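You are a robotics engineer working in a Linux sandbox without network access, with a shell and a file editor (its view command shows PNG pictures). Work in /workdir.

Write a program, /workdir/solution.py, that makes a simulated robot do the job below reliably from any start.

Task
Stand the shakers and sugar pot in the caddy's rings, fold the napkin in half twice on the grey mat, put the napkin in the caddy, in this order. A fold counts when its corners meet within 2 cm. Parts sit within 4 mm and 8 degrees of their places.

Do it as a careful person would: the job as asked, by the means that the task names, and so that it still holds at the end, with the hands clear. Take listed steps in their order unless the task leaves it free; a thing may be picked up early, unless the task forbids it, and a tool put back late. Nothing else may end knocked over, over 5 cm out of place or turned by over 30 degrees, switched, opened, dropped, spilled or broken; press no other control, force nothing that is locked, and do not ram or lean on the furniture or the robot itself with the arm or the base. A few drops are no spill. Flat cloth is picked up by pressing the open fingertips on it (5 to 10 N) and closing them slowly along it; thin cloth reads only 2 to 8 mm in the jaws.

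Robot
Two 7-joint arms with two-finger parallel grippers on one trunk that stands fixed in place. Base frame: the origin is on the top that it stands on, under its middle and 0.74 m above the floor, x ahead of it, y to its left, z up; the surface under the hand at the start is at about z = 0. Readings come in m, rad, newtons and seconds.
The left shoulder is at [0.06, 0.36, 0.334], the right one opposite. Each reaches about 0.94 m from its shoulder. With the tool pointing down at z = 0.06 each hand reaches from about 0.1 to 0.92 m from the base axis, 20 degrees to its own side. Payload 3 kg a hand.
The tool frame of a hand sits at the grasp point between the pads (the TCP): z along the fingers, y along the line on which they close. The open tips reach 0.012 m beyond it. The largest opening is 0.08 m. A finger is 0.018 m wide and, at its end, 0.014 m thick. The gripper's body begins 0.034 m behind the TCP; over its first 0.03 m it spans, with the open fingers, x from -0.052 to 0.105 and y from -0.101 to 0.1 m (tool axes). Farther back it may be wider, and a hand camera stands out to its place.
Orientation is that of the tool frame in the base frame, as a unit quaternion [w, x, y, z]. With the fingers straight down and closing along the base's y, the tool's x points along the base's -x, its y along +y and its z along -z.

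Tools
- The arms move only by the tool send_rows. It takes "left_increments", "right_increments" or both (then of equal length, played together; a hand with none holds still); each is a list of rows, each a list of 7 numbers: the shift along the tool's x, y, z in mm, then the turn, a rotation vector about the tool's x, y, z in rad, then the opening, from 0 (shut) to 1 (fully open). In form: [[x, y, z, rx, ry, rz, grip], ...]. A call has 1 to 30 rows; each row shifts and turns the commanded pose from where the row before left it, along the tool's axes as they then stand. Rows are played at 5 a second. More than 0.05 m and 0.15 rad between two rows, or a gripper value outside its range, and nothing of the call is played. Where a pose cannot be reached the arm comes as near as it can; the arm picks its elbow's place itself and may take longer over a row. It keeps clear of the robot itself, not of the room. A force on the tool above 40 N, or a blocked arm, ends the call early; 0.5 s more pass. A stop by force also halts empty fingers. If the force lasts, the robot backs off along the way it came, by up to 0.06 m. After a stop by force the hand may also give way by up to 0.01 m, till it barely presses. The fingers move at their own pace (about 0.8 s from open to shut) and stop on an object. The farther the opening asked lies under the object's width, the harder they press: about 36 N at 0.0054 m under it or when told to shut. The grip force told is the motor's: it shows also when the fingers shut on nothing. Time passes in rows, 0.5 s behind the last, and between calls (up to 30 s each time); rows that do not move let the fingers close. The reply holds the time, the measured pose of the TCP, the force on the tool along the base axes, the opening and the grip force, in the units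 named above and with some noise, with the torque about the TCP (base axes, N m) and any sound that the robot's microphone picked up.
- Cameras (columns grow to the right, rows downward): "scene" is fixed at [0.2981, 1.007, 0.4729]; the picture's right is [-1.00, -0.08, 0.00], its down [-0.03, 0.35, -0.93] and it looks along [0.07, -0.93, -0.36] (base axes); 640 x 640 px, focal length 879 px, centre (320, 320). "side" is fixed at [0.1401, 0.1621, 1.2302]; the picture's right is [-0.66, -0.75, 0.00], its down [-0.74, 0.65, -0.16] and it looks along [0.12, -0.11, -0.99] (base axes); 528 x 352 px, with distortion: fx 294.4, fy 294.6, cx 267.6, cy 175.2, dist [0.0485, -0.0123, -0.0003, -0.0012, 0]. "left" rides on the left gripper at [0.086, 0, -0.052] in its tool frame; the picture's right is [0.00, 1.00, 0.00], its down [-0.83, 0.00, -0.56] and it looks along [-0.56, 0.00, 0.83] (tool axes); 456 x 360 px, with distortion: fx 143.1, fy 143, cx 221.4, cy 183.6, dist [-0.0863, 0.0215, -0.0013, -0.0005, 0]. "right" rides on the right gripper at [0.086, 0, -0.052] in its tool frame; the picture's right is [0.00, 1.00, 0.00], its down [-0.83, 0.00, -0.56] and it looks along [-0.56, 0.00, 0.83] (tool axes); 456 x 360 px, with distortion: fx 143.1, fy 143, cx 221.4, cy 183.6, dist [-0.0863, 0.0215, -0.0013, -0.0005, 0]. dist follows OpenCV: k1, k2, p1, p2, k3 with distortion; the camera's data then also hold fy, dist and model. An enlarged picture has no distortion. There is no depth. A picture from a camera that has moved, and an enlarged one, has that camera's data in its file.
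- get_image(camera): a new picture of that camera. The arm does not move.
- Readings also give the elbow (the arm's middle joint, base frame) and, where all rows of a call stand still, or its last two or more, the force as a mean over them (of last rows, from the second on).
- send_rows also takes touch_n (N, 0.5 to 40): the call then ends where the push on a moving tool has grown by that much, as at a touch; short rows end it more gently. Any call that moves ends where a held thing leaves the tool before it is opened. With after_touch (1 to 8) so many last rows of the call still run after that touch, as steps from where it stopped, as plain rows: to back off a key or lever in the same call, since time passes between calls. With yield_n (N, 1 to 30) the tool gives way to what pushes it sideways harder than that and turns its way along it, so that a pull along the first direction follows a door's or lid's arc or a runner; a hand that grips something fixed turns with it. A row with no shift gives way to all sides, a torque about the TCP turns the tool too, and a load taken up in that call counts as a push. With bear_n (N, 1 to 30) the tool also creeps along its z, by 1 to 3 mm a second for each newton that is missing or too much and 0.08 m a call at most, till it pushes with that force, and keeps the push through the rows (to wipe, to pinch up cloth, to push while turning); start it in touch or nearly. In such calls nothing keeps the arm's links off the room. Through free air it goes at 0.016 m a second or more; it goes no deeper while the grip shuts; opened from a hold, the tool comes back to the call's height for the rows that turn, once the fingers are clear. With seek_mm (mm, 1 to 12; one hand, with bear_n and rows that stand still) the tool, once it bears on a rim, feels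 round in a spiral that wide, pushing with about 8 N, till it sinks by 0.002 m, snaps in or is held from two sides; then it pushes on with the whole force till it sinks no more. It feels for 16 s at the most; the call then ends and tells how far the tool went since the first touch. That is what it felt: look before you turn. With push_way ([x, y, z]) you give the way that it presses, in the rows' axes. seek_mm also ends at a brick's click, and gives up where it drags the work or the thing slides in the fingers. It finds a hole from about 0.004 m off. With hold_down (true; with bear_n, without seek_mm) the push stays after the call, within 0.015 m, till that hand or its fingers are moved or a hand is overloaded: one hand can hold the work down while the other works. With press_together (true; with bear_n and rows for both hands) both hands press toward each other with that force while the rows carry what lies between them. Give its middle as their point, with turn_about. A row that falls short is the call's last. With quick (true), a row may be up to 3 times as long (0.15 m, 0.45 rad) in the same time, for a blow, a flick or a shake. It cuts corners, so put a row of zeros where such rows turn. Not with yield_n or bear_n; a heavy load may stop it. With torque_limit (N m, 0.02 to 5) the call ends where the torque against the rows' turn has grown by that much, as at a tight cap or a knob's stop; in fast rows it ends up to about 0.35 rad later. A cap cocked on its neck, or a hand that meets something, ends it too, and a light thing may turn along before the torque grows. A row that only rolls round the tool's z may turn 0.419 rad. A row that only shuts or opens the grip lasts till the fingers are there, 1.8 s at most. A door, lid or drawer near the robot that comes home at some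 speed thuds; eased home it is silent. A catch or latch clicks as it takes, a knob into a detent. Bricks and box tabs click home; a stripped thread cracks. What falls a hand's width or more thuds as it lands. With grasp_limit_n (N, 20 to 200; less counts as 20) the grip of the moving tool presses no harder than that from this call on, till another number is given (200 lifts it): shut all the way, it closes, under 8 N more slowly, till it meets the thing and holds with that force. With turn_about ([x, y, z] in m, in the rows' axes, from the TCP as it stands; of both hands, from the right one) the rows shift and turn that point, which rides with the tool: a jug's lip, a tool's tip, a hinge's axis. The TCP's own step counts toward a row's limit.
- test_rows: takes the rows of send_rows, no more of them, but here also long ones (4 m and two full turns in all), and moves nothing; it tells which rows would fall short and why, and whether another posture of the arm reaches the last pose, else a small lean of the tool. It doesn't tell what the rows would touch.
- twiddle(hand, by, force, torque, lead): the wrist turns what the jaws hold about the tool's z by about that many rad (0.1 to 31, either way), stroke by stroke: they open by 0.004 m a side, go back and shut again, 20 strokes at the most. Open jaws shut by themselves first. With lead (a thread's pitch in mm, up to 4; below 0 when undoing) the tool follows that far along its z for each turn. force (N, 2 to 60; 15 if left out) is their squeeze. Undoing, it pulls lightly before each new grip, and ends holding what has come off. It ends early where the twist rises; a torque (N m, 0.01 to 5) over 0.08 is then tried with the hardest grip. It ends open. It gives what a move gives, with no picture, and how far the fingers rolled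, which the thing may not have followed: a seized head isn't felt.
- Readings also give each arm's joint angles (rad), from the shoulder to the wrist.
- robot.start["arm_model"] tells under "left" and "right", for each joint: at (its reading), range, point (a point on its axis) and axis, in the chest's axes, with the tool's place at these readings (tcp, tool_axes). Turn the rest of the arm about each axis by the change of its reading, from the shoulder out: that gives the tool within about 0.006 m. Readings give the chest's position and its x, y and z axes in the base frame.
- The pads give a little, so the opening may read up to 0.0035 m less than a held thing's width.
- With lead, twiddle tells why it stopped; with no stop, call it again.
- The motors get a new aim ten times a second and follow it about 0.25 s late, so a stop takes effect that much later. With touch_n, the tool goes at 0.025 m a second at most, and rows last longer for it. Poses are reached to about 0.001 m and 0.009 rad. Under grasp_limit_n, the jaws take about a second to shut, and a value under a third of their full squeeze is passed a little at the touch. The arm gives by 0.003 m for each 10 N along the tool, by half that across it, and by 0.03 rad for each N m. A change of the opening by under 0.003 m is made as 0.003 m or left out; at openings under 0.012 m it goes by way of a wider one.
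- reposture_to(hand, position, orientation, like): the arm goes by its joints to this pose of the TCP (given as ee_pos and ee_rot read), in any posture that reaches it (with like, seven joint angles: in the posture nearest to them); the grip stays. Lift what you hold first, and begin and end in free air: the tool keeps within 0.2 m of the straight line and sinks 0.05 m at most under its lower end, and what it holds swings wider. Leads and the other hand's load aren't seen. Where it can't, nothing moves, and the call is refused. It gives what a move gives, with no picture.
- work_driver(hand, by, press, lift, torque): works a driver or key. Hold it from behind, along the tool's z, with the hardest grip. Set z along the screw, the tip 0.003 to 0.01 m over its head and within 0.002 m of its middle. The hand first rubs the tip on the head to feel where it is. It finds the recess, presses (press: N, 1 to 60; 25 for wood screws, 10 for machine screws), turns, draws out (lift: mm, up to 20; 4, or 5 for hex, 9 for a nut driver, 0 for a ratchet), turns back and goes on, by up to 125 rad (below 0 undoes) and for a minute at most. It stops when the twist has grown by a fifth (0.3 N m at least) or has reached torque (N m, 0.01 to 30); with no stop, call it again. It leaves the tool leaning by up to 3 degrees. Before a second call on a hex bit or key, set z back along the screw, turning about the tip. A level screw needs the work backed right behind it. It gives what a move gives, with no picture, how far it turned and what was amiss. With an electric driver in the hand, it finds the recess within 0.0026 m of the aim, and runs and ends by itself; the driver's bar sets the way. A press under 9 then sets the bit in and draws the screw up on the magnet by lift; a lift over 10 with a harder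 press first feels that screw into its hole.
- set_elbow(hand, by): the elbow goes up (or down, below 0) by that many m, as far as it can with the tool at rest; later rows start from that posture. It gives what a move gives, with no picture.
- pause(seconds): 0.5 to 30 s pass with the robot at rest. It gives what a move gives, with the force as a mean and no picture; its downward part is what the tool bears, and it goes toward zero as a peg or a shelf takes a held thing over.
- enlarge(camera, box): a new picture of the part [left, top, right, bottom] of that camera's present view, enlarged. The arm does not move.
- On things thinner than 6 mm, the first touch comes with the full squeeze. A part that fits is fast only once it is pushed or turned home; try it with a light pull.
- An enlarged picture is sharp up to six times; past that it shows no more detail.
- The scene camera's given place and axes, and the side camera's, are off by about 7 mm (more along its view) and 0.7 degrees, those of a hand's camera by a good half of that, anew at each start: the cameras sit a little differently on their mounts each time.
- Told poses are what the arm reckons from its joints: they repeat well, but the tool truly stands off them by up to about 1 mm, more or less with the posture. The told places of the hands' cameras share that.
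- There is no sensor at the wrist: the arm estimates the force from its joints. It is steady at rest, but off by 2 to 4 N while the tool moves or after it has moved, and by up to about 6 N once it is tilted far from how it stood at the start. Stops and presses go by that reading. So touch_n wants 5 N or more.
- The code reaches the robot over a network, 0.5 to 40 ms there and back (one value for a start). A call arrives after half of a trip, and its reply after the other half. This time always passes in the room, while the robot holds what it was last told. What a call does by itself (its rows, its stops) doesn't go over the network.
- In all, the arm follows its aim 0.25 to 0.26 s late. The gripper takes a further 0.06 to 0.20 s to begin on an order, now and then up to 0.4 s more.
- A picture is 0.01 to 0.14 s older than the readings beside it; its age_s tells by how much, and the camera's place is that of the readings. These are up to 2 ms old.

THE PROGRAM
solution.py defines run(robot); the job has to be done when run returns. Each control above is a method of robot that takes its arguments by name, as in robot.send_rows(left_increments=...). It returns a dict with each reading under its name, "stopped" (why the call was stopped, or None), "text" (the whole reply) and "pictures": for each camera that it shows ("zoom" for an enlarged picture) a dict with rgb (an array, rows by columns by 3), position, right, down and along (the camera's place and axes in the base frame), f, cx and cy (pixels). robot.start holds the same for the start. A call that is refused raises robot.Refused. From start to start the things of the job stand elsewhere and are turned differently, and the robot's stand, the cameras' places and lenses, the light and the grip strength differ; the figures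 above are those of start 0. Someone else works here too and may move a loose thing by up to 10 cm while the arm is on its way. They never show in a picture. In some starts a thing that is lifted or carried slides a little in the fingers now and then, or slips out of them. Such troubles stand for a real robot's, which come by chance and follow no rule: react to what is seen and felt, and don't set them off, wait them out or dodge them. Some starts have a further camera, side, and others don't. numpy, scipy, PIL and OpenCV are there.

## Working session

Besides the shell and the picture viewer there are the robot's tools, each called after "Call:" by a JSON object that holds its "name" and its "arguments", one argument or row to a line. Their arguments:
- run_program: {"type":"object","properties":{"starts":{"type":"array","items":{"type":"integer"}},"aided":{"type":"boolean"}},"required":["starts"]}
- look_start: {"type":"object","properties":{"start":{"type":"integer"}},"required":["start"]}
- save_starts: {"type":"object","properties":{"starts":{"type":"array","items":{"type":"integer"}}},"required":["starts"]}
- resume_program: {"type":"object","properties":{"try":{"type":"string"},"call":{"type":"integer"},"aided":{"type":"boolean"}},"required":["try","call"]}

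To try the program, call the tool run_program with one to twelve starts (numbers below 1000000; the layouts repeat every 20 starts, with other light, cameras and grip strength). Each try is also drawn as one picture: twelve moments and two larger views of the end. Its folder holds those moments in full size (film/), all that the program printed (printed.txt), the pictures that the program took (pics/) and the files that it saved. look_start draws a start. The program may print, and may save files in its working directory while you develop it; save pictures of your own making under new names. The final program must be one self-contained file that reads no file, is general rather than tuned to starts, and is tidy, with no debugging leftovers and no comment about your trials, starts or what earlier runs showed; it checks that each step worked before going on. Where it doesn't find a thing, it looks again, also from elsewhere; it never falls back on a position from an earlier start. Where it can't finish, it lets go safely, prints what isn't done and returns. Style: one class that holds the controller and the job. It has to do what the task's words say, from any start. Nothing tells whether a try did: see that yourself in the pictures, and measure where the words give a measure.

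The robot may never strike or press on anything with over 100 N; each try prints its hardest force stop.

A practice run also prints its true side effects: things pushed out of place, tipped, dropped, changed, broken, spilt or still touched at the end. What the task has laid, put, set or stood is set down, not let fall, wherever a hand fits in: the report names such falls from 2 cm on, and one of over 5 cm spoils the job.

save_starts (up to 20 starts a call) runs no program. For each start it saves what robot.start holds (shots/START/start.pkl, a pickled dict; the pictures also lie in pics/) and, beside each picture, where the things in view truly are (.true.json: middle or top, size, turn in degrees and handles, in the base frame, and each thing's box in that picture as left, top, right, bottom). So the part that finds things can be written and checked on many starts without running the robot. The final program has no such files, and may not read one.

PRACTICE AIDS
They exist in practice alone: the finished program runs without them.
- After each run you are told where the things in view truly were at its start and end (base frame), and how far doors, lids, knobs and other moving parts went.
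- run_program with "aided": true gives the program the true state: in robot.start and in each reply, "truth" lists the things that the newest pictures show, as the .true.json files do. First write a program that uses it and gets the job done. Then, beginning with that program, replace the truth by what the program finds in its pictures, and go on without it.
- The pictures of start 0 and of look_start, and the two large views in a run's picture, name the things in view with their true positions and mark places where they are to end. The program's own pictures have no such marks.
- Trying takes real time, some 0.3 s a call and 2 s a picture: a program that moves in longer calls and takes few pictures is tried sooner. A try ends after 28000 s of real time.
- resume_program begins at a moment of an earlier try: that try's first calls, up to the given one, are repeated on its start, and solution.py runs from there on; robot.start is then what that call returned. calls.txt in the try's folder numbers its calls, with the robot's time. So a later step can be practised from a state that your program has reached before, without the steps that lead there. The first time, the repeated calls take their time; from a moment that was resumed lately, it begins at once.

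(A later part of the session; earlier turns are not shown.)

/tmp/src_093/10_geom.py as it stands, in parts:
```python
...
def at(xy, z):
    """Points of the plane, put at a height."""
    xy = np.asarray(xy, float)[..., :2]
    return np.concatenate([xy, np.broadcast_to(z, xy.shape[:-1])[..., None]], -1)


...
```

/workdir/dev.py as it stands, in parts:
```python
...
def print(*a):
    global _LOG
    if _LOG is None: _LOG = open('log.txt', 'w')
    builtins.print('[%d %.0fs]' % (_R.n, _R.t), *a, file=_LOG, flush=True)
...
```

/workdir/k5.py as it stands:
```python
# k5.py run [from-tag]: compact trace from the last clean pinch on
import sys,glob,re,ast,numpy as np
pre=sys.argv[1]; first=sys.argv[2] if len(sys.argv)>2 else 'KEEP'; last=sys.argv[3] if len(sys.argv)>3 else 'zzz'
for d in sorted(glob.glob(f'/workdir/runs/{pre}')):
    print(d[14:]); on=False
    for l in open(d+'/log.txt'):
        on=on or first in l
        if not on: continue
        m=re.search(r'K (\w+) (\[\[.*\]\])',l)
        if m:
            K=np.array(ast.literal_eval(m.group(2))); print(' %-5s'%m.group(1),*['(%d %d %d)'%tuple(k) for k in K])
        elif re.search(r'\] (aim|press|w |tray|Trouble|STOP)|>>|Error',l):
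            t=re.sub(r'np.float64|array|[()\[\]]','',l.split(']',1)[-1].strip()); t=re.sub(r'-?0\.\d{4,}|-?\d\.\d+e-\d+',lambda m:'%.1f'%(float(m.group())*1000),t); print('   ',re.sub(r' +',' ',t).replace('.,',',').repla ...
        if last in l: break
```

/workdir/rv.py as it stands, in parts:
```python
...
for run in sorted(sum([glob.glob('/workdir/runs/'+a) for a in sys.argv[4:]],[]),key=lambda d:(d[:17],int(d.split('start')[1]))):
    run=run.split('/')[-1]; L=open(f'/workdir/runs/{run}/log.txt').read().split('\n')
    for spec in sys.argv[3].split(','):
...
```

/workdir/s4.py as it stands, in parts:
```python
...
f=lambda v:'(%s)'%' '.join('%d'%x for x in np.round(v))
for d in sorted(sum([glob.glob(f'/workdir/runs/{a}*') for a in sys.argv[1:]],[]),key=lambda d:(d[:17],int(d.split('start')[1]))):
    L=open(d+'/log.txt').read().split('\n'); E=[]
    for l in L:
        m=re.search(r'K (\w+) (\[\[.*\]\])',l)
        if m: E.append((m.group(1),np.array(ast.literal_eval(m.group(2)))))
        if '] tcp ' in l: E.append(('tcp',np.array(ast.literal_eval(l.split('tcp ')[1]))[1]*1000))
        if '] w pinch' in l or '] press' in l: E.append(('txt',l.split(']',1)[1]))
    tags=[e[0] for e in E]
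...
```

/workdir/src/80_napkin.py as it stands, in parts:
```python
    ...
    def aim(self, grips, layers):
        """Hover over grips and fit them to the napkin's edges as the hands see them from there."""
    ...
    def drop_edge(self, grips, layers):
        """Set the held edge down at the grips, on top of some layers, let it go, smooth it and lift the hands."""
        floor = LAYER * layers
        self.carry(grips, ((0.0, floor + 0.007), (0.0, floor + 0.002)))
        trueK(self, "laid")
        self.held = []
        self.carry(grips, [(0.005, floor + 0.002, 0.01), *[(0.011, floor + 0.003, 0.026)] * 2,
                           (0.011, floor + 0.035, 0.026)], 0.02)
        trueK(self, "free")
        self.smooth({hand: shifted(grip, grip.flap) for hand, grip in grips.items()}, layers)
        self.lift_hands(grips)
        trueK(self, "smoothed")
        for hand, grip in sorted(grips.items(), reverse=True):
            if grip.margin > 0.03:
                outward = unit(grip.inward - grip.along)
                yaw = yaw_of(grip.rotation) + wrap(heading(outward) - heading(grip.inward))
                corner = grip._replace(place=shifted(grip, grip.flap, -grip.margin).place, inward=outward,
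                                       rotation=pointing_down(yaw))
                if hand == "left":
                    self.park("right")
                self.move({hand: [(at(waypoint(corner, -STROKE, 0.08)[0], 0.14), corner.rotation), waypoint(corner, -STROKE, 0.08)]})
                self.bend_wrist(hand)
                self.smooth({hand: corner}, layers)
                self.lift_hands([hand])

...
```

View /workdir/v/m.png

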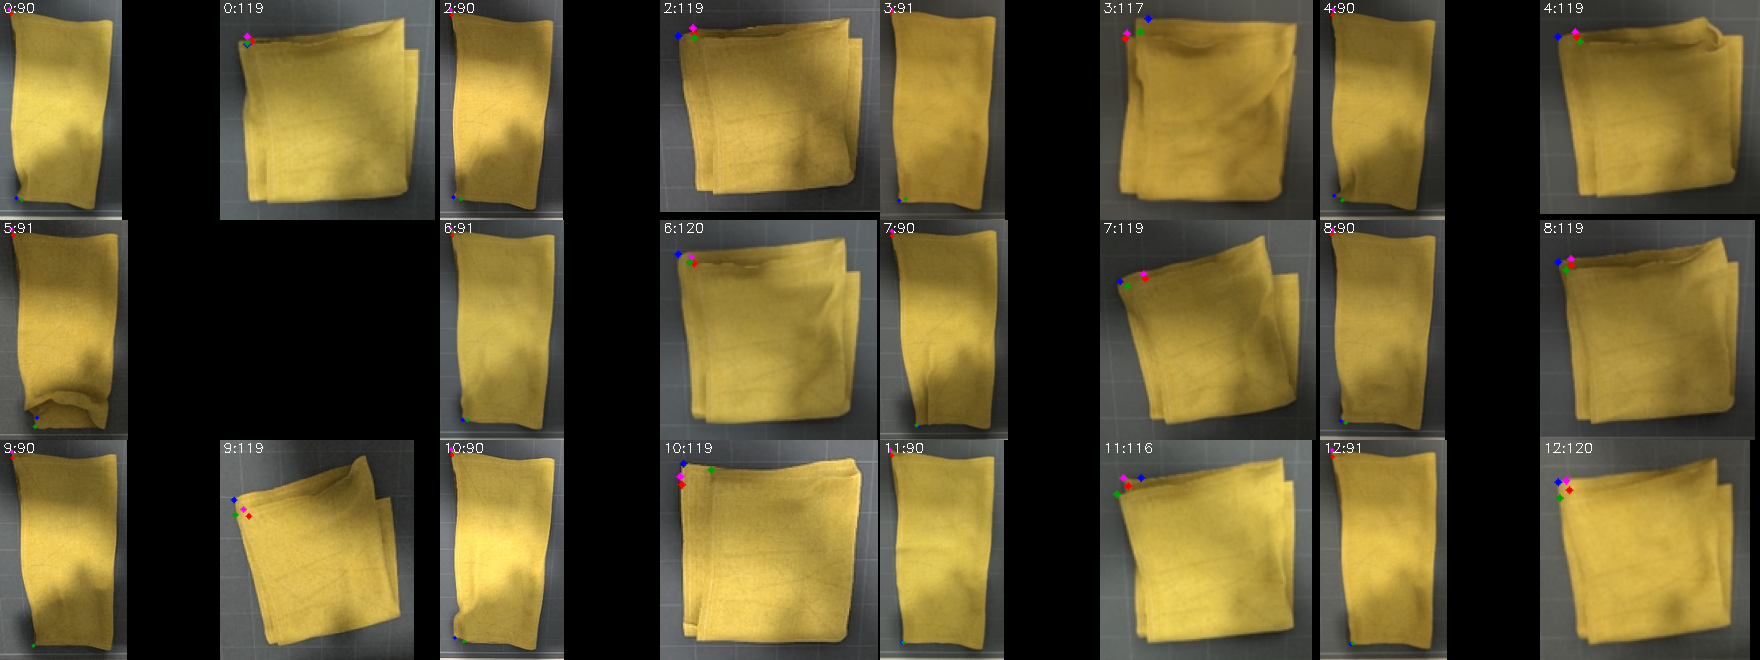

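```bash
cd /workdir && cat > s5.py <<'E'
# s5.py runs: fold 2 sub-steps: A,B,C,D relative to the aimed near corner ('w at' of right hand)
import sys,glob,re,ast,numpy as np
f=lambda v:'(%s)'%' '.join('%d'%x for x in np.round(v))
for d in sorted(sum([glob.glob(f'/workdir/runs/{a}*') for a in sys.argv[1:]],[]),key=lambda d:(d[:17],int(d.split('start')[1]))):
    L=open(d+'/log.txt').read().split('\n'); E=[]
    for l in L:
        m=re.search(r'K (\w+) (\[\[.*\]\])',l)
        if m: E.append((m.group(1),np.array(ast.literal_eval(m.group(2)))))
        for t in ('at','aim'):
            if '] w %s '%t in l: E.append((t,np.array([float(x) for x in re.findall(r'-?\d+\.',l.split('w '+t)[1])]).reshape(-1,2)))
        if '] w pinch' in l or '] w pin ' in l or '] w lay' in l: E.append(('txt',l.split('] w',1)[1]))
    tags=[e[0] for e in E]
    if 'seen2' not in tags: continue
    i=tags.index('seen2'); s=tags.index('seen1'); last=lambda t:[e[1] for e in E[:i] if e[0]==t][-1]
    K=last('aimed'); o=np.argsort(K[:,0]); K1=[e[1] for e in E[:s] if e[0]=='mid'][-1]
    A,B=sorted(o[:2],key=lambda k:K1[k,2]); D,C=sorted(o[2:],key=lambda k:K1[k,2]); at=np.r_[last('at')[-1],0]; aim=last('aim')
    print(d[14:],'aim',*map(f,aim),'at',*map(f,last('at')),'C,D-aim',f(K[C]-[*aim[-1],0]),f(K[D]-[*aim[-1],0]),'A',f(K[A]),*[re.sub(r'-?\d+\.\d+(e-\d+)?',lambda m:'%.1f'%(float(m.group())*(1000 if abs(float(m.group()))<.05 else 1)),re.sub(r'np.float64|[()\[\],]','',e[1])) for e in E[s:i] if e[0]=='txt'])
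    print('   ',*[t[:3]+':'+''.join(f(K[c]-at) for c in ((A,) if t in('mid','low') else (A,C,D))) for t,K in E[s:i+1] if t in('mid','low','laid','free','smoothed','seen2')])
E
python3 s5.py 095 094_start{3,8}; python3 rv.py 8 220 aimed:1,mid,low:-1:2,low:-1:1 095_start{0,7,9,12}
```

```text
094_start3 aim (606 -121) (593 -274) at (415 -112) (413 -266) C,D-aim (-3 -4 15) (-1 8 4) A (262 -283 11)  pinch 2.4 4.8  lay 16.0 3.5  lay -1.0 0.0  pin 20.0 -0.6 0.2 19.5 0.4 0.1  pin 17.2 0.4 0.3
    mid:(-3 -4 10) low:(-3 -4 10) low:(-3 -4 10) lai:(0 -5 8)(36 27 29)(46 19 21) fre:(-1 -6 7)(-1 12 9)(21 16 26) smo:(-1 -7 6)(0 13 3)(13 10 17) see:(2 -4 5)(0 4 4)(13 10 11)
094_start8 aim (596 -127) (580 -278) at (419 -125) (413 -276) C,D-aim (-3 -4 14) (2 6 3) A (250 -280 10)  pinch 2.4 3.3  lay 7.0 -4.0  lay -0.5 -0.5  pin 19.7 0.0 0.2 19.3 2.3 0.1  pin 16.4 3.4 0.2
    mid:(-2 -3 10) low:(-2 -3 10) low:(-2 -3 10) lai:(-2 -5 8)(38 24 37)(50 17 30) fre:(-1 -7 1)(-6 -2 2)(10 10 21) smo:(1 -7 1)(-3 -5 2)(10 6 17) see:(3 -4 1)(-1 -6 1)(11 5 13)
095_start0 aim (602 -128) (584 -280) at (417 -129) (412 -282) C,D-aim (-10 -6 19) (0 3 8) A (248 -279 7)  pinch 2.4 5.3  lay 13.5 0.0  lay -1.0 0.0  pin 19.1 2.4 0.3 19.9 2.3 0.1  pin 17.1 2.4 0.2
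    mid:(-2 -2 7) low:(-2 -2 7) low:(-2 -2 7) lai:(0 -2 4)(36 12 31)(44 6 13) fre:(-1 -4 1)(5 -5 1)(17 6 24) smo:(0 -4 1)(7 -5 1)(9 1 18) see:(1 -2 1)(8 -3 1)(9 0 14)
095_start2 aim (600 -124) (579 -279) at (421 -122) (414 -278) C,D-aim (-5 -9 10) (2 5 2) A (248 -274 9)  pinch 2.7 3.0  lay 12.5 -1.5  lay -0.5 0.0  pin 19.6 0.6 0.2 19.6 0.3 0.1  pin 16.9 3.0 0.2
    mid:(-5 -2 9) low:(-5 -2 9) low:(-5 -2 9) lai:(-4 -3 5)(42 -17 30)(51 8 16) fre:(-4 -3 4)(2 -18 4)(12 2 18) smo:(1 -8 2)(8 -23 2)(12 -5 11) see:(3 -7 3)(10 -22 1)(13 -4 9)
095_start3 aim (596 -131) (580 -288) at (423 -115) (412 -273) C,D-aim (-5 -2 16) (-3 8 4) A (246 -282 5)  pinch 2.7 3.6  lay 3.5 -1.0  pin 19.2 1.1 0.2 19.2 2.3 0.1  pin 17.1 0.6 0.2
    mid:(-3 -2 6) low:(-3 -2 5) lai:(-4 -2 1)(44 19 24)(43 12 14) fre:(-5 -2 1)(-17 21 4)(12 24 24) smo:(-2 -3 1)(-15 18 1)(-1 13 11) see:(0 0 1)(-13 22 1)(1 14 11)
095_start4 aim (605 -131) (585 -282) at (418 -131) (411 -284) C,D-aim (-11 -13 8) (2 2 1) A (252 -275 7)  pinch 2.4 3.1  lay 13.5 0.0  lay -1.0 0.0  pin 20.2 -0.7 0.2 19.1 3.2 0.1  pin 16.7 1.8 0.2
    mid:(-3 1 7) low:(-3 1 7) low:(-3 1 7) lai:(-3 0 4)(44 -15 31)(47 9 12) fre:(-3 0 1)(-1 -16 2)(14 8 19) smo:(1 -8 1)(5 -24 2)(11 1 13) see:(2 -5 1)(7 -22 1)(12 2 12)
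095_start6 aim (598 -125) (584 -275) at (416 -118) (412 -269) C,D-aim (-5 -5 13) (0 2 1) A (251 -283 7)  pinch 2.5 4.2  lay 8.5 -2.5  lay -0.5 0.0  pin 19.7 0.2 0.2 19.2 -1.0 0.1  pin 17.6 -1.0 0.2
    mid:(-4 0 7) low:(-4 0 7) low:(-4 0 7) lai:(-9 0 2)(46 -8 30)(47 9 18) fre:(-9 0 1)(-13 -11 5)(5 10 19) smo:(-7 -3 1)(-10 -14 4)(3 -1 16) see:(-3 0 1)(-6 -12 2)(4 0 14)
095_start7 aim (595 -115) (586 -259) at (413 -142) (418 -286) C,D-aim (2 0 11) (2 -2 10) A (255 -284 8)  pinch 2.3 2.9  lay 13.5 0.0  lay 1.0 0.0  pin 20.1 2.7 0.2 19.1 0.7 0.2  pin 16.8 0.3 0.2
    mid:(-2 0 8) low:(-2 0 7) low:(-2 0 7) lai:(-3 -2 5)(24 5 38)(50 6 20) fre:(-3 -3 1)(1 -8 15)(15 -6 30) smo:(-1 -2 3)(6 -25 5)(13 -16 15) see:(1 1 2)(8 -26 2)(14 -16 9)
095_start8 aim (601 -127) (586 -276) at (418 -132) (417 -283) C,D-aim (-2 -4 9) (3 4 8) A (254 -278 7)  pinch 2.7 3.0  lay 15.5 0.0  lay -0.5 0.5  pin 20.0 0.8 0.2 19.2 1.5 0.1  pin 16.9 2.4 0.2
    mid:(-2 1 7) low:(-2 1 7) low:(-2 1 7) lai:(-2 -1 3)(43 -7 18)(52 6 18) fre:(-2 -1 1)(12 -9 20)(14 0 18) smo:(1 -3 2)(7 -12 16)(14 -7 8) see:(4 0 1)(9 -10 14)(16 -5 8)
095_start9 aim (597 -118) (586 -264) at (411 -127) (409 -273) C,D-aim (-2 0 15) (2 -2 9) A (252 -284 9)  pinch 9.6 3.2  lay 7.5 -1.5  lay 0.5 0.0  pin 19.7 2.2 0.2 19.5 3.5 0.1  pin 16.5 3.7 0.2
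    mid:(-1 -2 9) low:(-2 -3 9) low:(-2 -3 9) lai:(-1 -6 1)(42 15 23)(47 -2 17) fre:(0 -9 2)(35 10 40)(53 -3 19) smo:(3 -11 2)(-9 -15 2)(19 -16 22) see:(5 -10 1)(-6 -20 1)(11 -21 2)
095_start10 aim (601 -133) (583 -298) at (425 -118) (417 -285) C,D-aim (-6 0 1) (2 18 2) A (249 -282 7)  pinch 2.0 2.6  lay 7.8 -1.5  lay 0.5 -0.5  pin 19.9 -0.1 0.2 19.1 1.4 0.1  pin 16.8 3.4 0.2
    mid:(-4 0 7) low:(-4 0 7) low:(-4 0 6) lai:(-9 0 4)(40 3 42)(35 27 10) fre:(-9 0 3)(-20 3 7)(-4 34 17) smo:(-4 -6 5)(-15 -1 12)(-9 25 14) see:(-3 -4 5)(-14 0 9)(-7 27 15)
095_start11 aim (598 -118) (585 -267) at (424 -115) (412 -265) C,D-aim (-2 -3 16) (0 -2 8) A (250 -275 9)  pinch 10.5 3.6  lay -2.0 -2.5  pin 19.5 -0.2 0.2 19.8 -2.5 0.1  pin 16.7 0.7 0.2
    mid:(-4 -2 9) low:(-4 -2 9) lai:(-3 -5 4)(41 13 27)(43 -3 17) fre:(-4 -6 3)(-3 12 4)(12 -7 16) smo:(2 -14 3)(3 3 3)(19 -20 7) see:(3 -12 3)(4 6 2)(19 -19 6)
095_start12 aim (596 -117) (586 -266) at (411 -133) (413 -283) C,D-aim (-1 -3 13) (-1 0 9) A (252 -282 9)  pinch 8.6 3.6  lay 11.0 -2.0  lay -0.5 0.5  pin 19.0 5.3 0.2 19.2 0.8 0.1  pin 16.5 2.5 0.2
    mid:(-3 -2 9) low:(-3 -2 8) low:(-3 -2 9) lai:(-3 -3 6)(49 -6 29)(51 0 26) fre:(-2 -4 4)(-2 -13 5)(11 -8 6) smo:(1 -5 3)(1 -13 3)(17 -13 4) see:(3 -3 4)(3 -12 1)(19 -12 2)
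```

View /workdir/v/m.png

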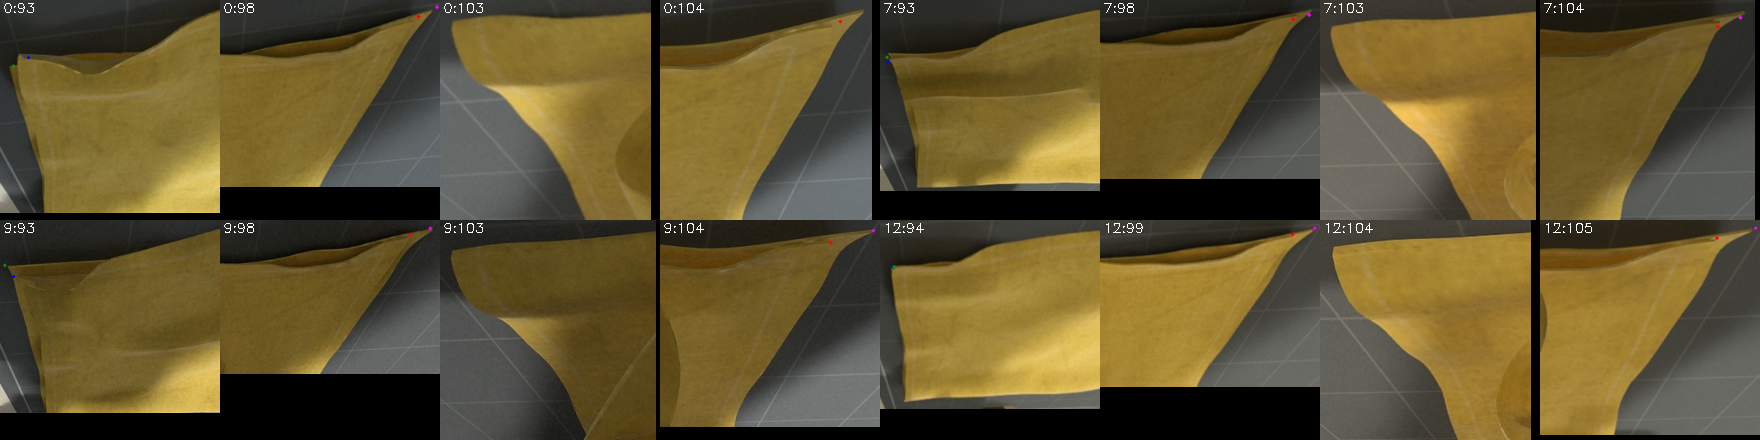

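```bash
cd /workdir && grep -h "shape 1" runs/095*/log.txt | cut -d' ' -f5- ; python3 s4.py 092 2>&1 | head -50; python3 rv.py 6 300 aimed:1:2,aimed:1:1,aimed:0:1 095_start{2,4,7,12,10,3}
```

```text
[[247, -280], [586, -279], [613, -128], [261, -112]] [  4. -15.  17.   1.] 1.009
[[249, -284], [578, -308], [609, -132], [257, -116]] [-5. 11. 17.  1.] 0.934
[[249, -277], [587, -270], [609, -107], [257, -108]] [ 3. -3. 17.  1.] 0.964
[[252, -286], [592, -273], [605, -108], [254, -119]] [ 5. -2. 17. -1.] 0.966
[[248, -276], [581, -279], [610, -121], [260, -108]] [-1. -7. 15.  1.] 0.983
[[247, -284], [585, -293], [609, -127], [255, -115]] [ 4. -0. 19.  1.] 0.98
[[252, -278], [586, -283], [613, -130], [264, -111]] [ -1. -12.  14.   1.] 1.007
[[261, -280], [595, -243], [591, -119], [263, -115]] [  1. -43.  -7.  -3.] 1.105
[[252, -285], [583, -283], [610, -120], [255, -118]] [-3. -2. 19. -0.] 0.975
[[254, -287], [587, -261], [604, -114], [252, -121]] [ -0. -20.  17.  -2.] 1.013
[[254, -283], [589, -279], [610, -118], [261, -114]] [-1. -5. 15.  1.] 0.975
[[249, -286], [587, -264], [603, -106], [254, -120]] [ 3. -9. 14. -2.] 0.987
092_start3  press [((16.4), 8.7, 0.2), ((16.7), 7.5, 0.3)]  w pinch [7.2, 5.6]
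   aimed (-59 -24 8) (-47 -21 11) (-30 -23 12) (19 36 10) 98
   held  (-2 -31 13) (-8 -21 27) (-1 -20 37) (25 32 17) 68
   air   (1 -32 -13) (-6 -23 1) (2 -21 9) (18 33 -24) 68
   laid  (0 -31 13) (-7 -22 26) (2 -20 34) (21 32 24) 67
   open  (-10 -31 6) (-22 -25 20) (2 -26 27) (28 33 23) 76
   seen2 (-22 -30 6) (-34 -31 7) (-14 -26 31) (18 37 24) 87
092_start5  press [((16.8), 6.9, 0.4), ((16.5), 8.3, 0.2)]  w pinch [4.6, 7.4]
   aimed (-14 12 2) (-10 -12 1) (-16 -16 1) (-7 -15 5) 28
   held  (-44 18 5) (-21 -12 1) (-23 -16 1) (-10 -14 4) 46
   air   (-27 36 -55) (-6 -1 -46) (-4 -7 -44) (-3 -12 -28) 60
   laid  (-11 44 6) (-3 -1 5) (-8 -1 6) (-13 -13 9) 57
   open  (-27 45 6) (-14 4 6) (-25 4 6) (-22 -12 6) 57
   seen2 (-27 45 6) (-16 4 6) (-24 4 6) (-25 -12 8) 57
092_start12  press [((16.9), 7.0, 0.3), ((16.8), 9.7, 0.5)]  w pinch [7.7, 7.0]
   aimed (-17 -17 2) (-7 -16 9) (21 -33 2) (8 -18 8) 41
   held  (-20 -22 1) (-14 -19 7) (6 -38 35) (-3 -19 20) 45
   air   (-16 -20 -35) (-13 -18 -23) (3 -39 6) (-4 -19 -7) 49
   laid  (-23 -18 8) (-17 -15 10) (2 -39 32) (-5 -19 18) 40
   open  (-38 -17 8) (-27 -17 9) (-1 -37 34) (-12 -19 19) 49
   seen2 (-40 -17 9) (-30 -17 9) (-2 -37 34) (-15 -18 18) 49
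```

View /workdir/v/m.png

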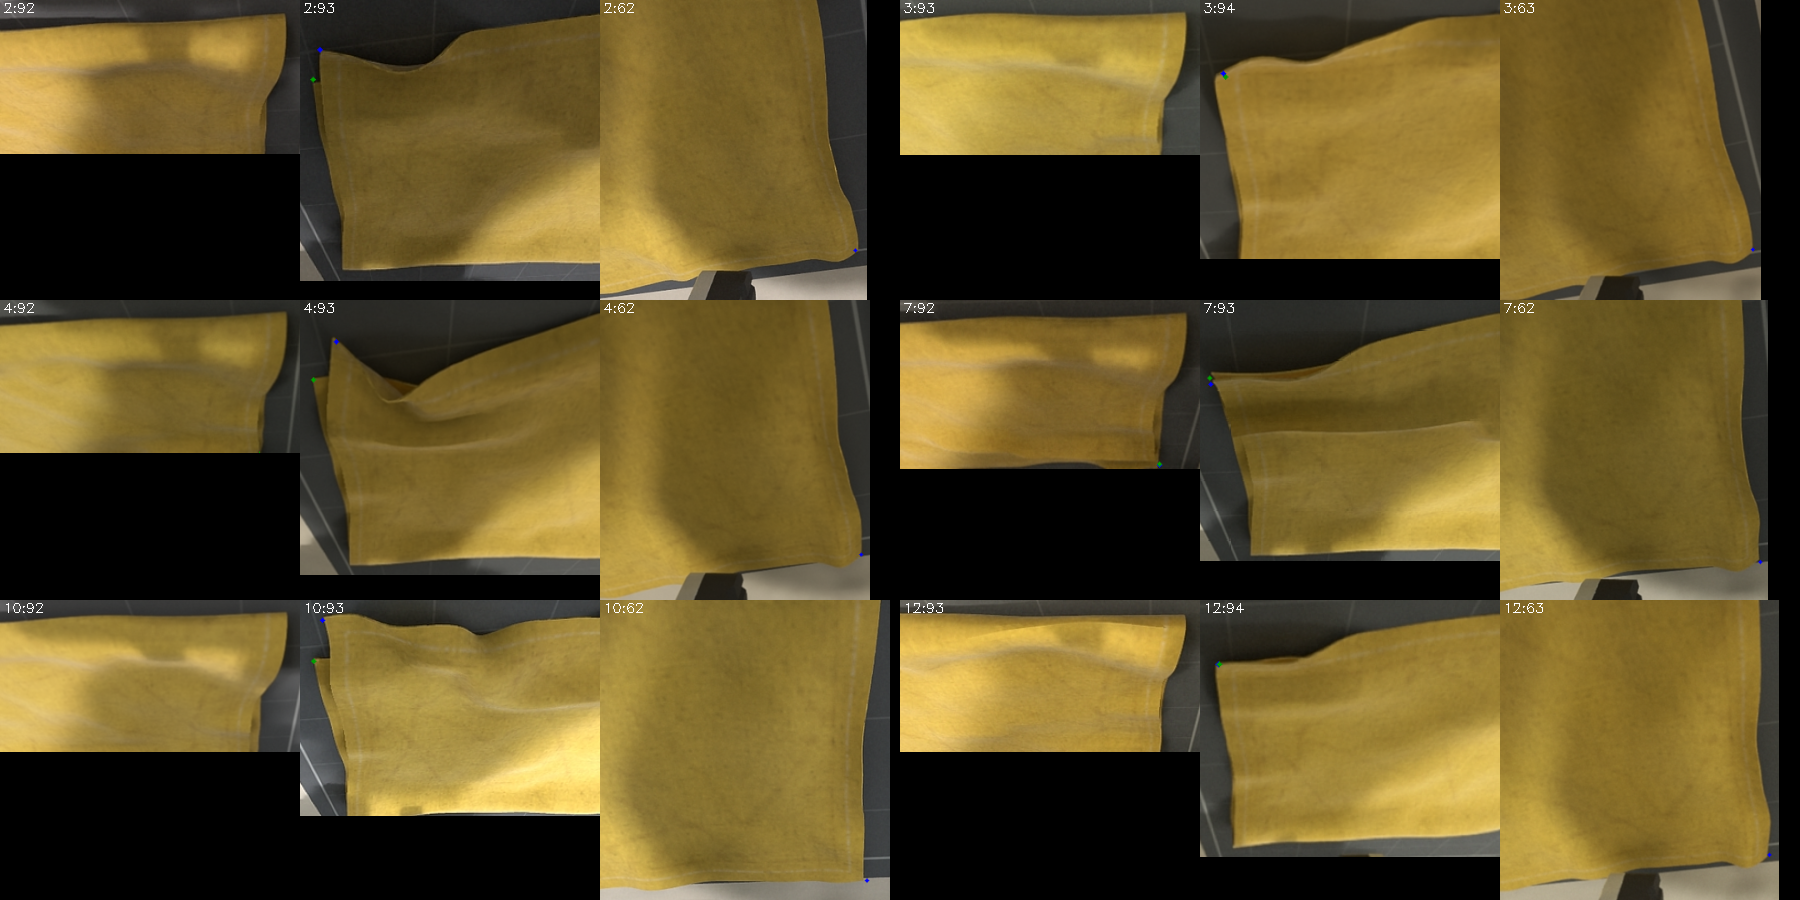

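```bash
cd /workdir && python3 k5.py '095_start2' KEEP seen1 | cut -c1-150; python3 k5.py '095_start12' KEEP seen1 | grep -v "^    " ; grep -h "K seen0" runs/095_start{2,12}/log.txt | cut -c1-140; python3 rv.py 4 450 seen0:-1,seen1 095_start{2,12}
```

```text
095_start2
    aim left 2.5 2.0
    aim right -5.0 2.0
 aimed (268 -381 12) (278 -55 1) (610 -51 1) (603 -379 11)
    w aim 277 -54 613 -60.
    press 12.8, 6.9, 0.384, 13.6, 4.7, 0.579
    w pinch 1.9, 8.6
 held  (268 -381 12) (290 -70 12) (592 -64 8) (603 -379 11)
    w free left 255 -255 246, -282, 0.89
    w free right 590 -254 582, -277, 0.75
 mid   (245 -277 12) (271 -106 112) (571 -102 114) (581 -275 11)
    w lay -2.0 -11.5
 low   (245 -277 12) (265 -197 52) (569 -200 52) (581 -275 11)
    w at 249 -280 579 -265.
 laid  (245 -277 12) (265 -230 5) (570 -202 6) (581 -275 11)
 free  (246 -279 11) (255 -278 15) (570 -294 8) (580 -280 2)
    w pin 16.1, 1.5, 0.642, 17.1, 2.8, 0.595
 smoothed (246 -275 10) (254 -275 11) (575 -290 11) (582 -275 2)
    w pin 15.9, 3.2, 0.443
    w pin 15.4, 3.7, 0.724
 seen1 (248 -274 9) (256 -273 10) (574 -288 10) (581 -274 2)
095_start12
 aimed (272 -372 11) (287 -43 1) (619 -49 1) (608 -373 12)
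 held  (272 -372 10) (297 -64 10) (605 -66 13) (608 -374 12)
 mid   (249 -278 11) (271 -105 112) (583 -119 107) (586 -268 12)
 low   (249 -281 11) (267 -196 53) (575 -197 49) (586 -268 12)
 laid  (250 -284 10) (267 -234 4) (575 -199 4) (586 -268 12)
 free  (250 -285 10) (261 -282 15) (583 -268 18) (586 -270 11)
 smoothed (250 -283 9) (260 -282 11) (586 -270 14) (586 -267 10)
 seen1 (252 -282 9) (261 -280 10) (585 -269 13) (585 -266 9)
[21 36s] K seen0 [[219, 187, 1], [190, 31, 1], [351, 22, 1], [353, 205, 1]] open 0.3 top 0.043 gaps [159, 183, 135, 161, 211, 238]
[34 60s] K seen0 [[290, -88, 6], [278, -424, 1], [507, -443, 1], [547, -145, 1]] open 0.75 top 0.036 gaps [336, 301, 263, 230, 416, 388]
[41 77s] K seen0 [[274, -59, 2], [255, -400, 1], [508, -415, 1], [589, -105, 1]] open 0.88 top 0.027 gaps [342, 320, 318, 253, 426, 446]
[58 114s] K seen0 [[268, -381, 12], [278, -55, 1], [610, -51, 1], [603, -379, 11]] open 0.95 top 0.015 gaps [326, 328, 335, 332, 475, 459]
[22 37s] K seen0 [[219, 187, 1], [190, 31, 1], [351, 22, 1], [353, 205, 1]] open 0.3 top 0.043 gaps [159, 183, 135, 161, 211, 238]
[35 60s] K seen0 [[309, -69, 6], [255, -400, 1], [503, -443, 1], [547, -138, 1]] open 0.77 top 0.022 gaps [335, 308, 248, 252, 421, 392]
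[42 77s] K seen0 [[291, -31, 3], [243, -369, 1], [492, -408, 1], [605, -98, 1]] open 0.88 top 0.021 gaps [341, 330, 321, 252, 427, 452]
[59 113s] K seen0 [[272, -372, 11], [287, -43, 1], [619, -49, 1], [608, -373, 12]] open 0.96 top 0.013 gaps [329, 324, 336, 332, 474, 461]
```

View /workdir/v/m.png

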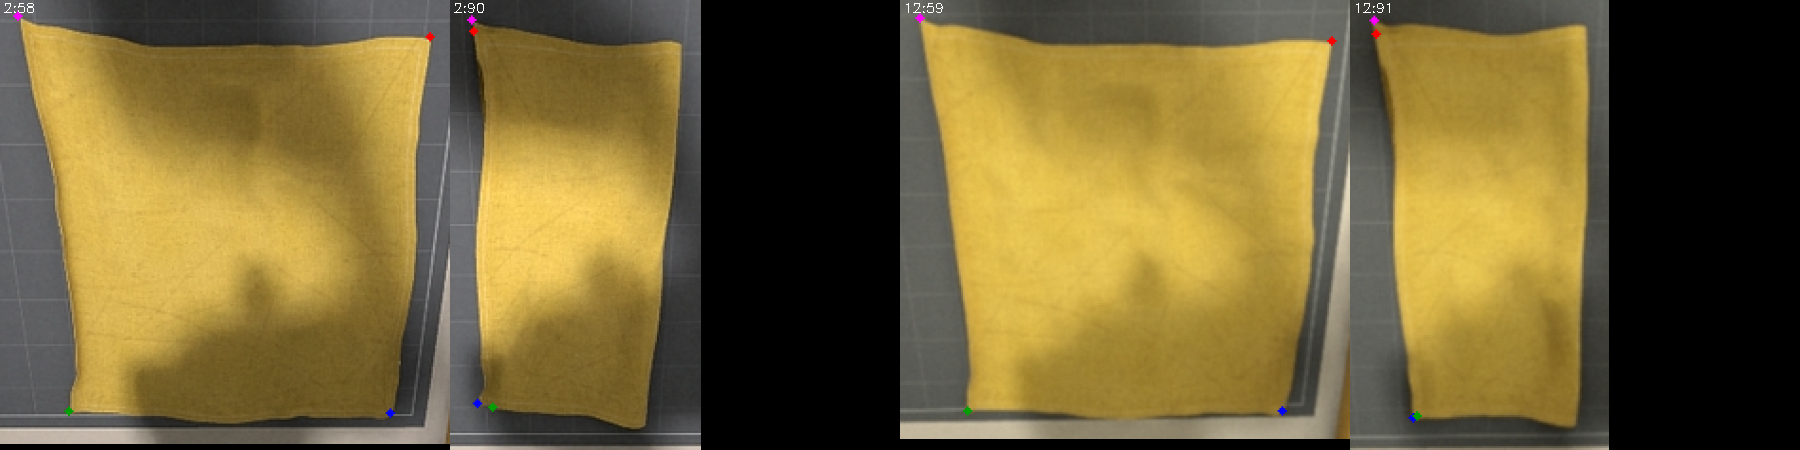

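```bash
cd /workdir && cat > s3.py <<'E'
# s3.py runs: fold 1: B,C relative to aim; pinch widths; relative to 'at' when laid / free / smoothed / end
import sys,glob,re,ast,numpy as np
f=lambda v:'(%s)'%' '.join('%d'%x for x in np.round(v))
for d in sorted(sum([glob.glob(f'/workdir/runs/{a}*') for a in sys.argv[1:]],[]),key=lambda d:(d[:17],int(d.split('start')[1]))):
    L=open(d+'/log.txt').read().split('\n'); E=[]
    for l in L:
        m=re.search(r'K (\w+) (\[\[.*\]\])',l)
        if m: E.append((m.group(1),np.array(ast.literal_eval(m.group(2)))))
        for t in ('at','aim'):
            if '] w %s '%t in l: E.append((t,np.array([float(x) for x in re.findall(r'-?\d+\.',l.split('w '+t)[1])]).reshape(-1,2)))
        if '] w pinch' in l: E.append(('w',np.array(ast.literal_eval(l.split('w pinch ')[1]))*1000))
    tags=[e[0] for e in E]
    if 'seen1' not in tags: continue
    i=tags.index('seen1'); last=lambda t:[e[1] for e in E[:i] if e[0]==t][-1]
    K=last('aimed'); aim=last('aim'); at=last('at'); ids=[np.argmin(np.linalg.norm(K[:,:2]-a,axis=1)) for a in aim]; s=d[14:17]+' %2s'%d[23:]
    for h in (0,1):
        c=ids[h]; s+=' |%d aim%s w%.1f '%(c,f((K[c]-[*aim[h],0])[:2]),last('w')[h] if len(last('w'))>1 else 0)+''.join(f(k[c]-[*at[h],0]) for k in ([last('laid'),last('free'),last('smoothed')] if h else [last('free')])+[E[i][1]])
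    print(s)
E
python3 s3.py 094 095
```

```text
094  0 |1 aim(0 -1) w2.2 (-2 35 16)(1 41 23) |2 aim(-3 1) w1.8 (-27 18 31)(-21 59 36)(-9 0 27)(-9 5 26)
094  2 |1 aim(2 -2) w2.2 (4 9 14)(1 11 8) |2 aim(-3 5) w1.9 (-12 56 28)(-11 52 40)(-6 -23 11)(-5 -22 9)
094  3 |1 aim(-2 -1) w2.4 (-2 18 15)(-2 14 13) |2 aim(-3 5) w2.2 (-16 52 6)(-9 -8 24)(-4 -9 18)(-4 -9 15)
094  4 |1 aim(0 0) w2.0 (3 14 21)(1 15 7) |2 aim(-3 2) w2.4 (-12 53 3)(-6 50 4)(-6 -14 15)(-6 -13 14)
094  5 |1 aim(0 0) w2.2 (-4 32 14)(-3 14 14) |2 aim(-4 4) w2.3 (-22 60 7)(-12 56 9)(-20 -15 15)(-14 -19 9)
094  6 |1 aim(-1 0) w2.2 (2 7 12)(3 11 6) |2 aim(-1 4) w2.5 (-16 58 6)(-17 -27 9)(-6 -25 10)(-8 -24 12)
094  7 |0 aim(-3 2) w2.1 (0 -18 14)(4 -23 10) |3 aim(2 0) w2.3 (-27 24 28)(-23 7 8)(-10 0 4)(-7 2 5)
094  8 |1 aim(-2 1) w2.1 (0 10 14)(-1 12 8) |2 aim(-1 6) w9.0 (-27 63 8)(-5 -11 18)(-2 -11 15)(-3 -10 14)
094  9 |1 aim(2 0) w2.1 (3 21 17)(2 12 14) |2 aim(0 3) w2.2 (-13 55 9)(-9 -20 14)(-4 -20 5)(-5 -17 6)
094 10 |1 aim(-2 1) w2.0 (2 18 24)(0 9 7) |2 aim(-3 8) w8.3 (-12 56 9)(-4 54 9)(-15 -25 6)(-15 -23 6)
094 11 |1 aim(1 0) w2.4 (1 20 16)(2 13 13) |2 aim(-5 1) w2.4 (-14 52 10)(-8 -7 17)(-6 -2 17)(-6 -6 12)
094 12 |1 aim(0 2) w2.4 (1 8 12)(1 9 8) |2 aim(-2 5) w1.9 (-11 35 2)(-19 4 37)(-11 -20 17)(-9 -18 14)
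095  0 |1 aim(0 0) w2.2 (7 5 17)(2 7 8) |2 aim(-4 4) w2.2 (-9 58 3)(-8 65 3)(-10 -16 22)(-8 -16 19)
095  2 |1 aim(1 -1) w1.9 (6 2 15)(7 7 10) |2 aim(-3 9) w8.6 (-9 63 6)(-9 -29 8)(-4 -25 11)(-5 -23 10)
095  3 |1 aim(-3 1) w2.2 (5 4 17)(0 7 9) |2 aim(-4 8) w10.2 (-7 63 5)(-2 59 9)(-3 -7 24)(0 -11 16)
095  4 |1 aim(0 2) w2.0 (8 5 18)(4 6 10) |2 aim(-1 6) w2.0 (-13 57 31)(-2 48 42)(-17 -23 14)(-10 -26 8)
095  5 |1 aim(0 1) w2.2 (4 6 15)(4 6 11) |2 aim(-1 -2) w2.2 (1 59 19)(1 33 3)(-15 -9 1)(-17 1 2)
095  6 |1 aim(-1 0) w2.0 (4 1 12)(3 4 8) |2 aim(-4 6) w2.2 (-10 66 3)(-9 30 49)(-2 -18 13)(-3 -16 13)
095  7 |1 aim(-1 2) w2.1 (5 5 18)(5 3 9) |2 aim(-1 5) w1.8 (-26 74 10)(-13 7 30)(2 4 11)(3 6 11)
095  8 |1 aim(-2 2) w2.4 (7 2 16)(4 3 10) |2 aim(-2 -1) w2.1 (-12 52 33)(-18 27 41)(-2 -11 9)(-2 -9 9)
095  9 |1 aim(1 0) w2.1 (10 3 15)(10 3 10) |2 aim(-1 3) w1.9 (-20 27 1)(-15 34 2)(2 9 17)(4 1 15)
095 10 |1 aim(-2 3) w2.3 (6 2 14)(2 6 9) |2 aim(1 4) w1.7 (-11 33 22)(-6 18 3)(-8 -31 2)(-8 -28 1)
095 11 |1 aim(1 -1) w2.1 (8 3 14)(8 7 9) |2 aim(-3 5) w2.4 (-10 64 3)(-6 61 4)(1 -3 17)(1 -2 16)
095 12 |1 aim(0 2) w2.4 (7 3 15)(7 5 10) |2 aim(-1 5) w2.4 (-9 66 4)(-1 -3 18)(2 -5 14)(1 -4 13)
```

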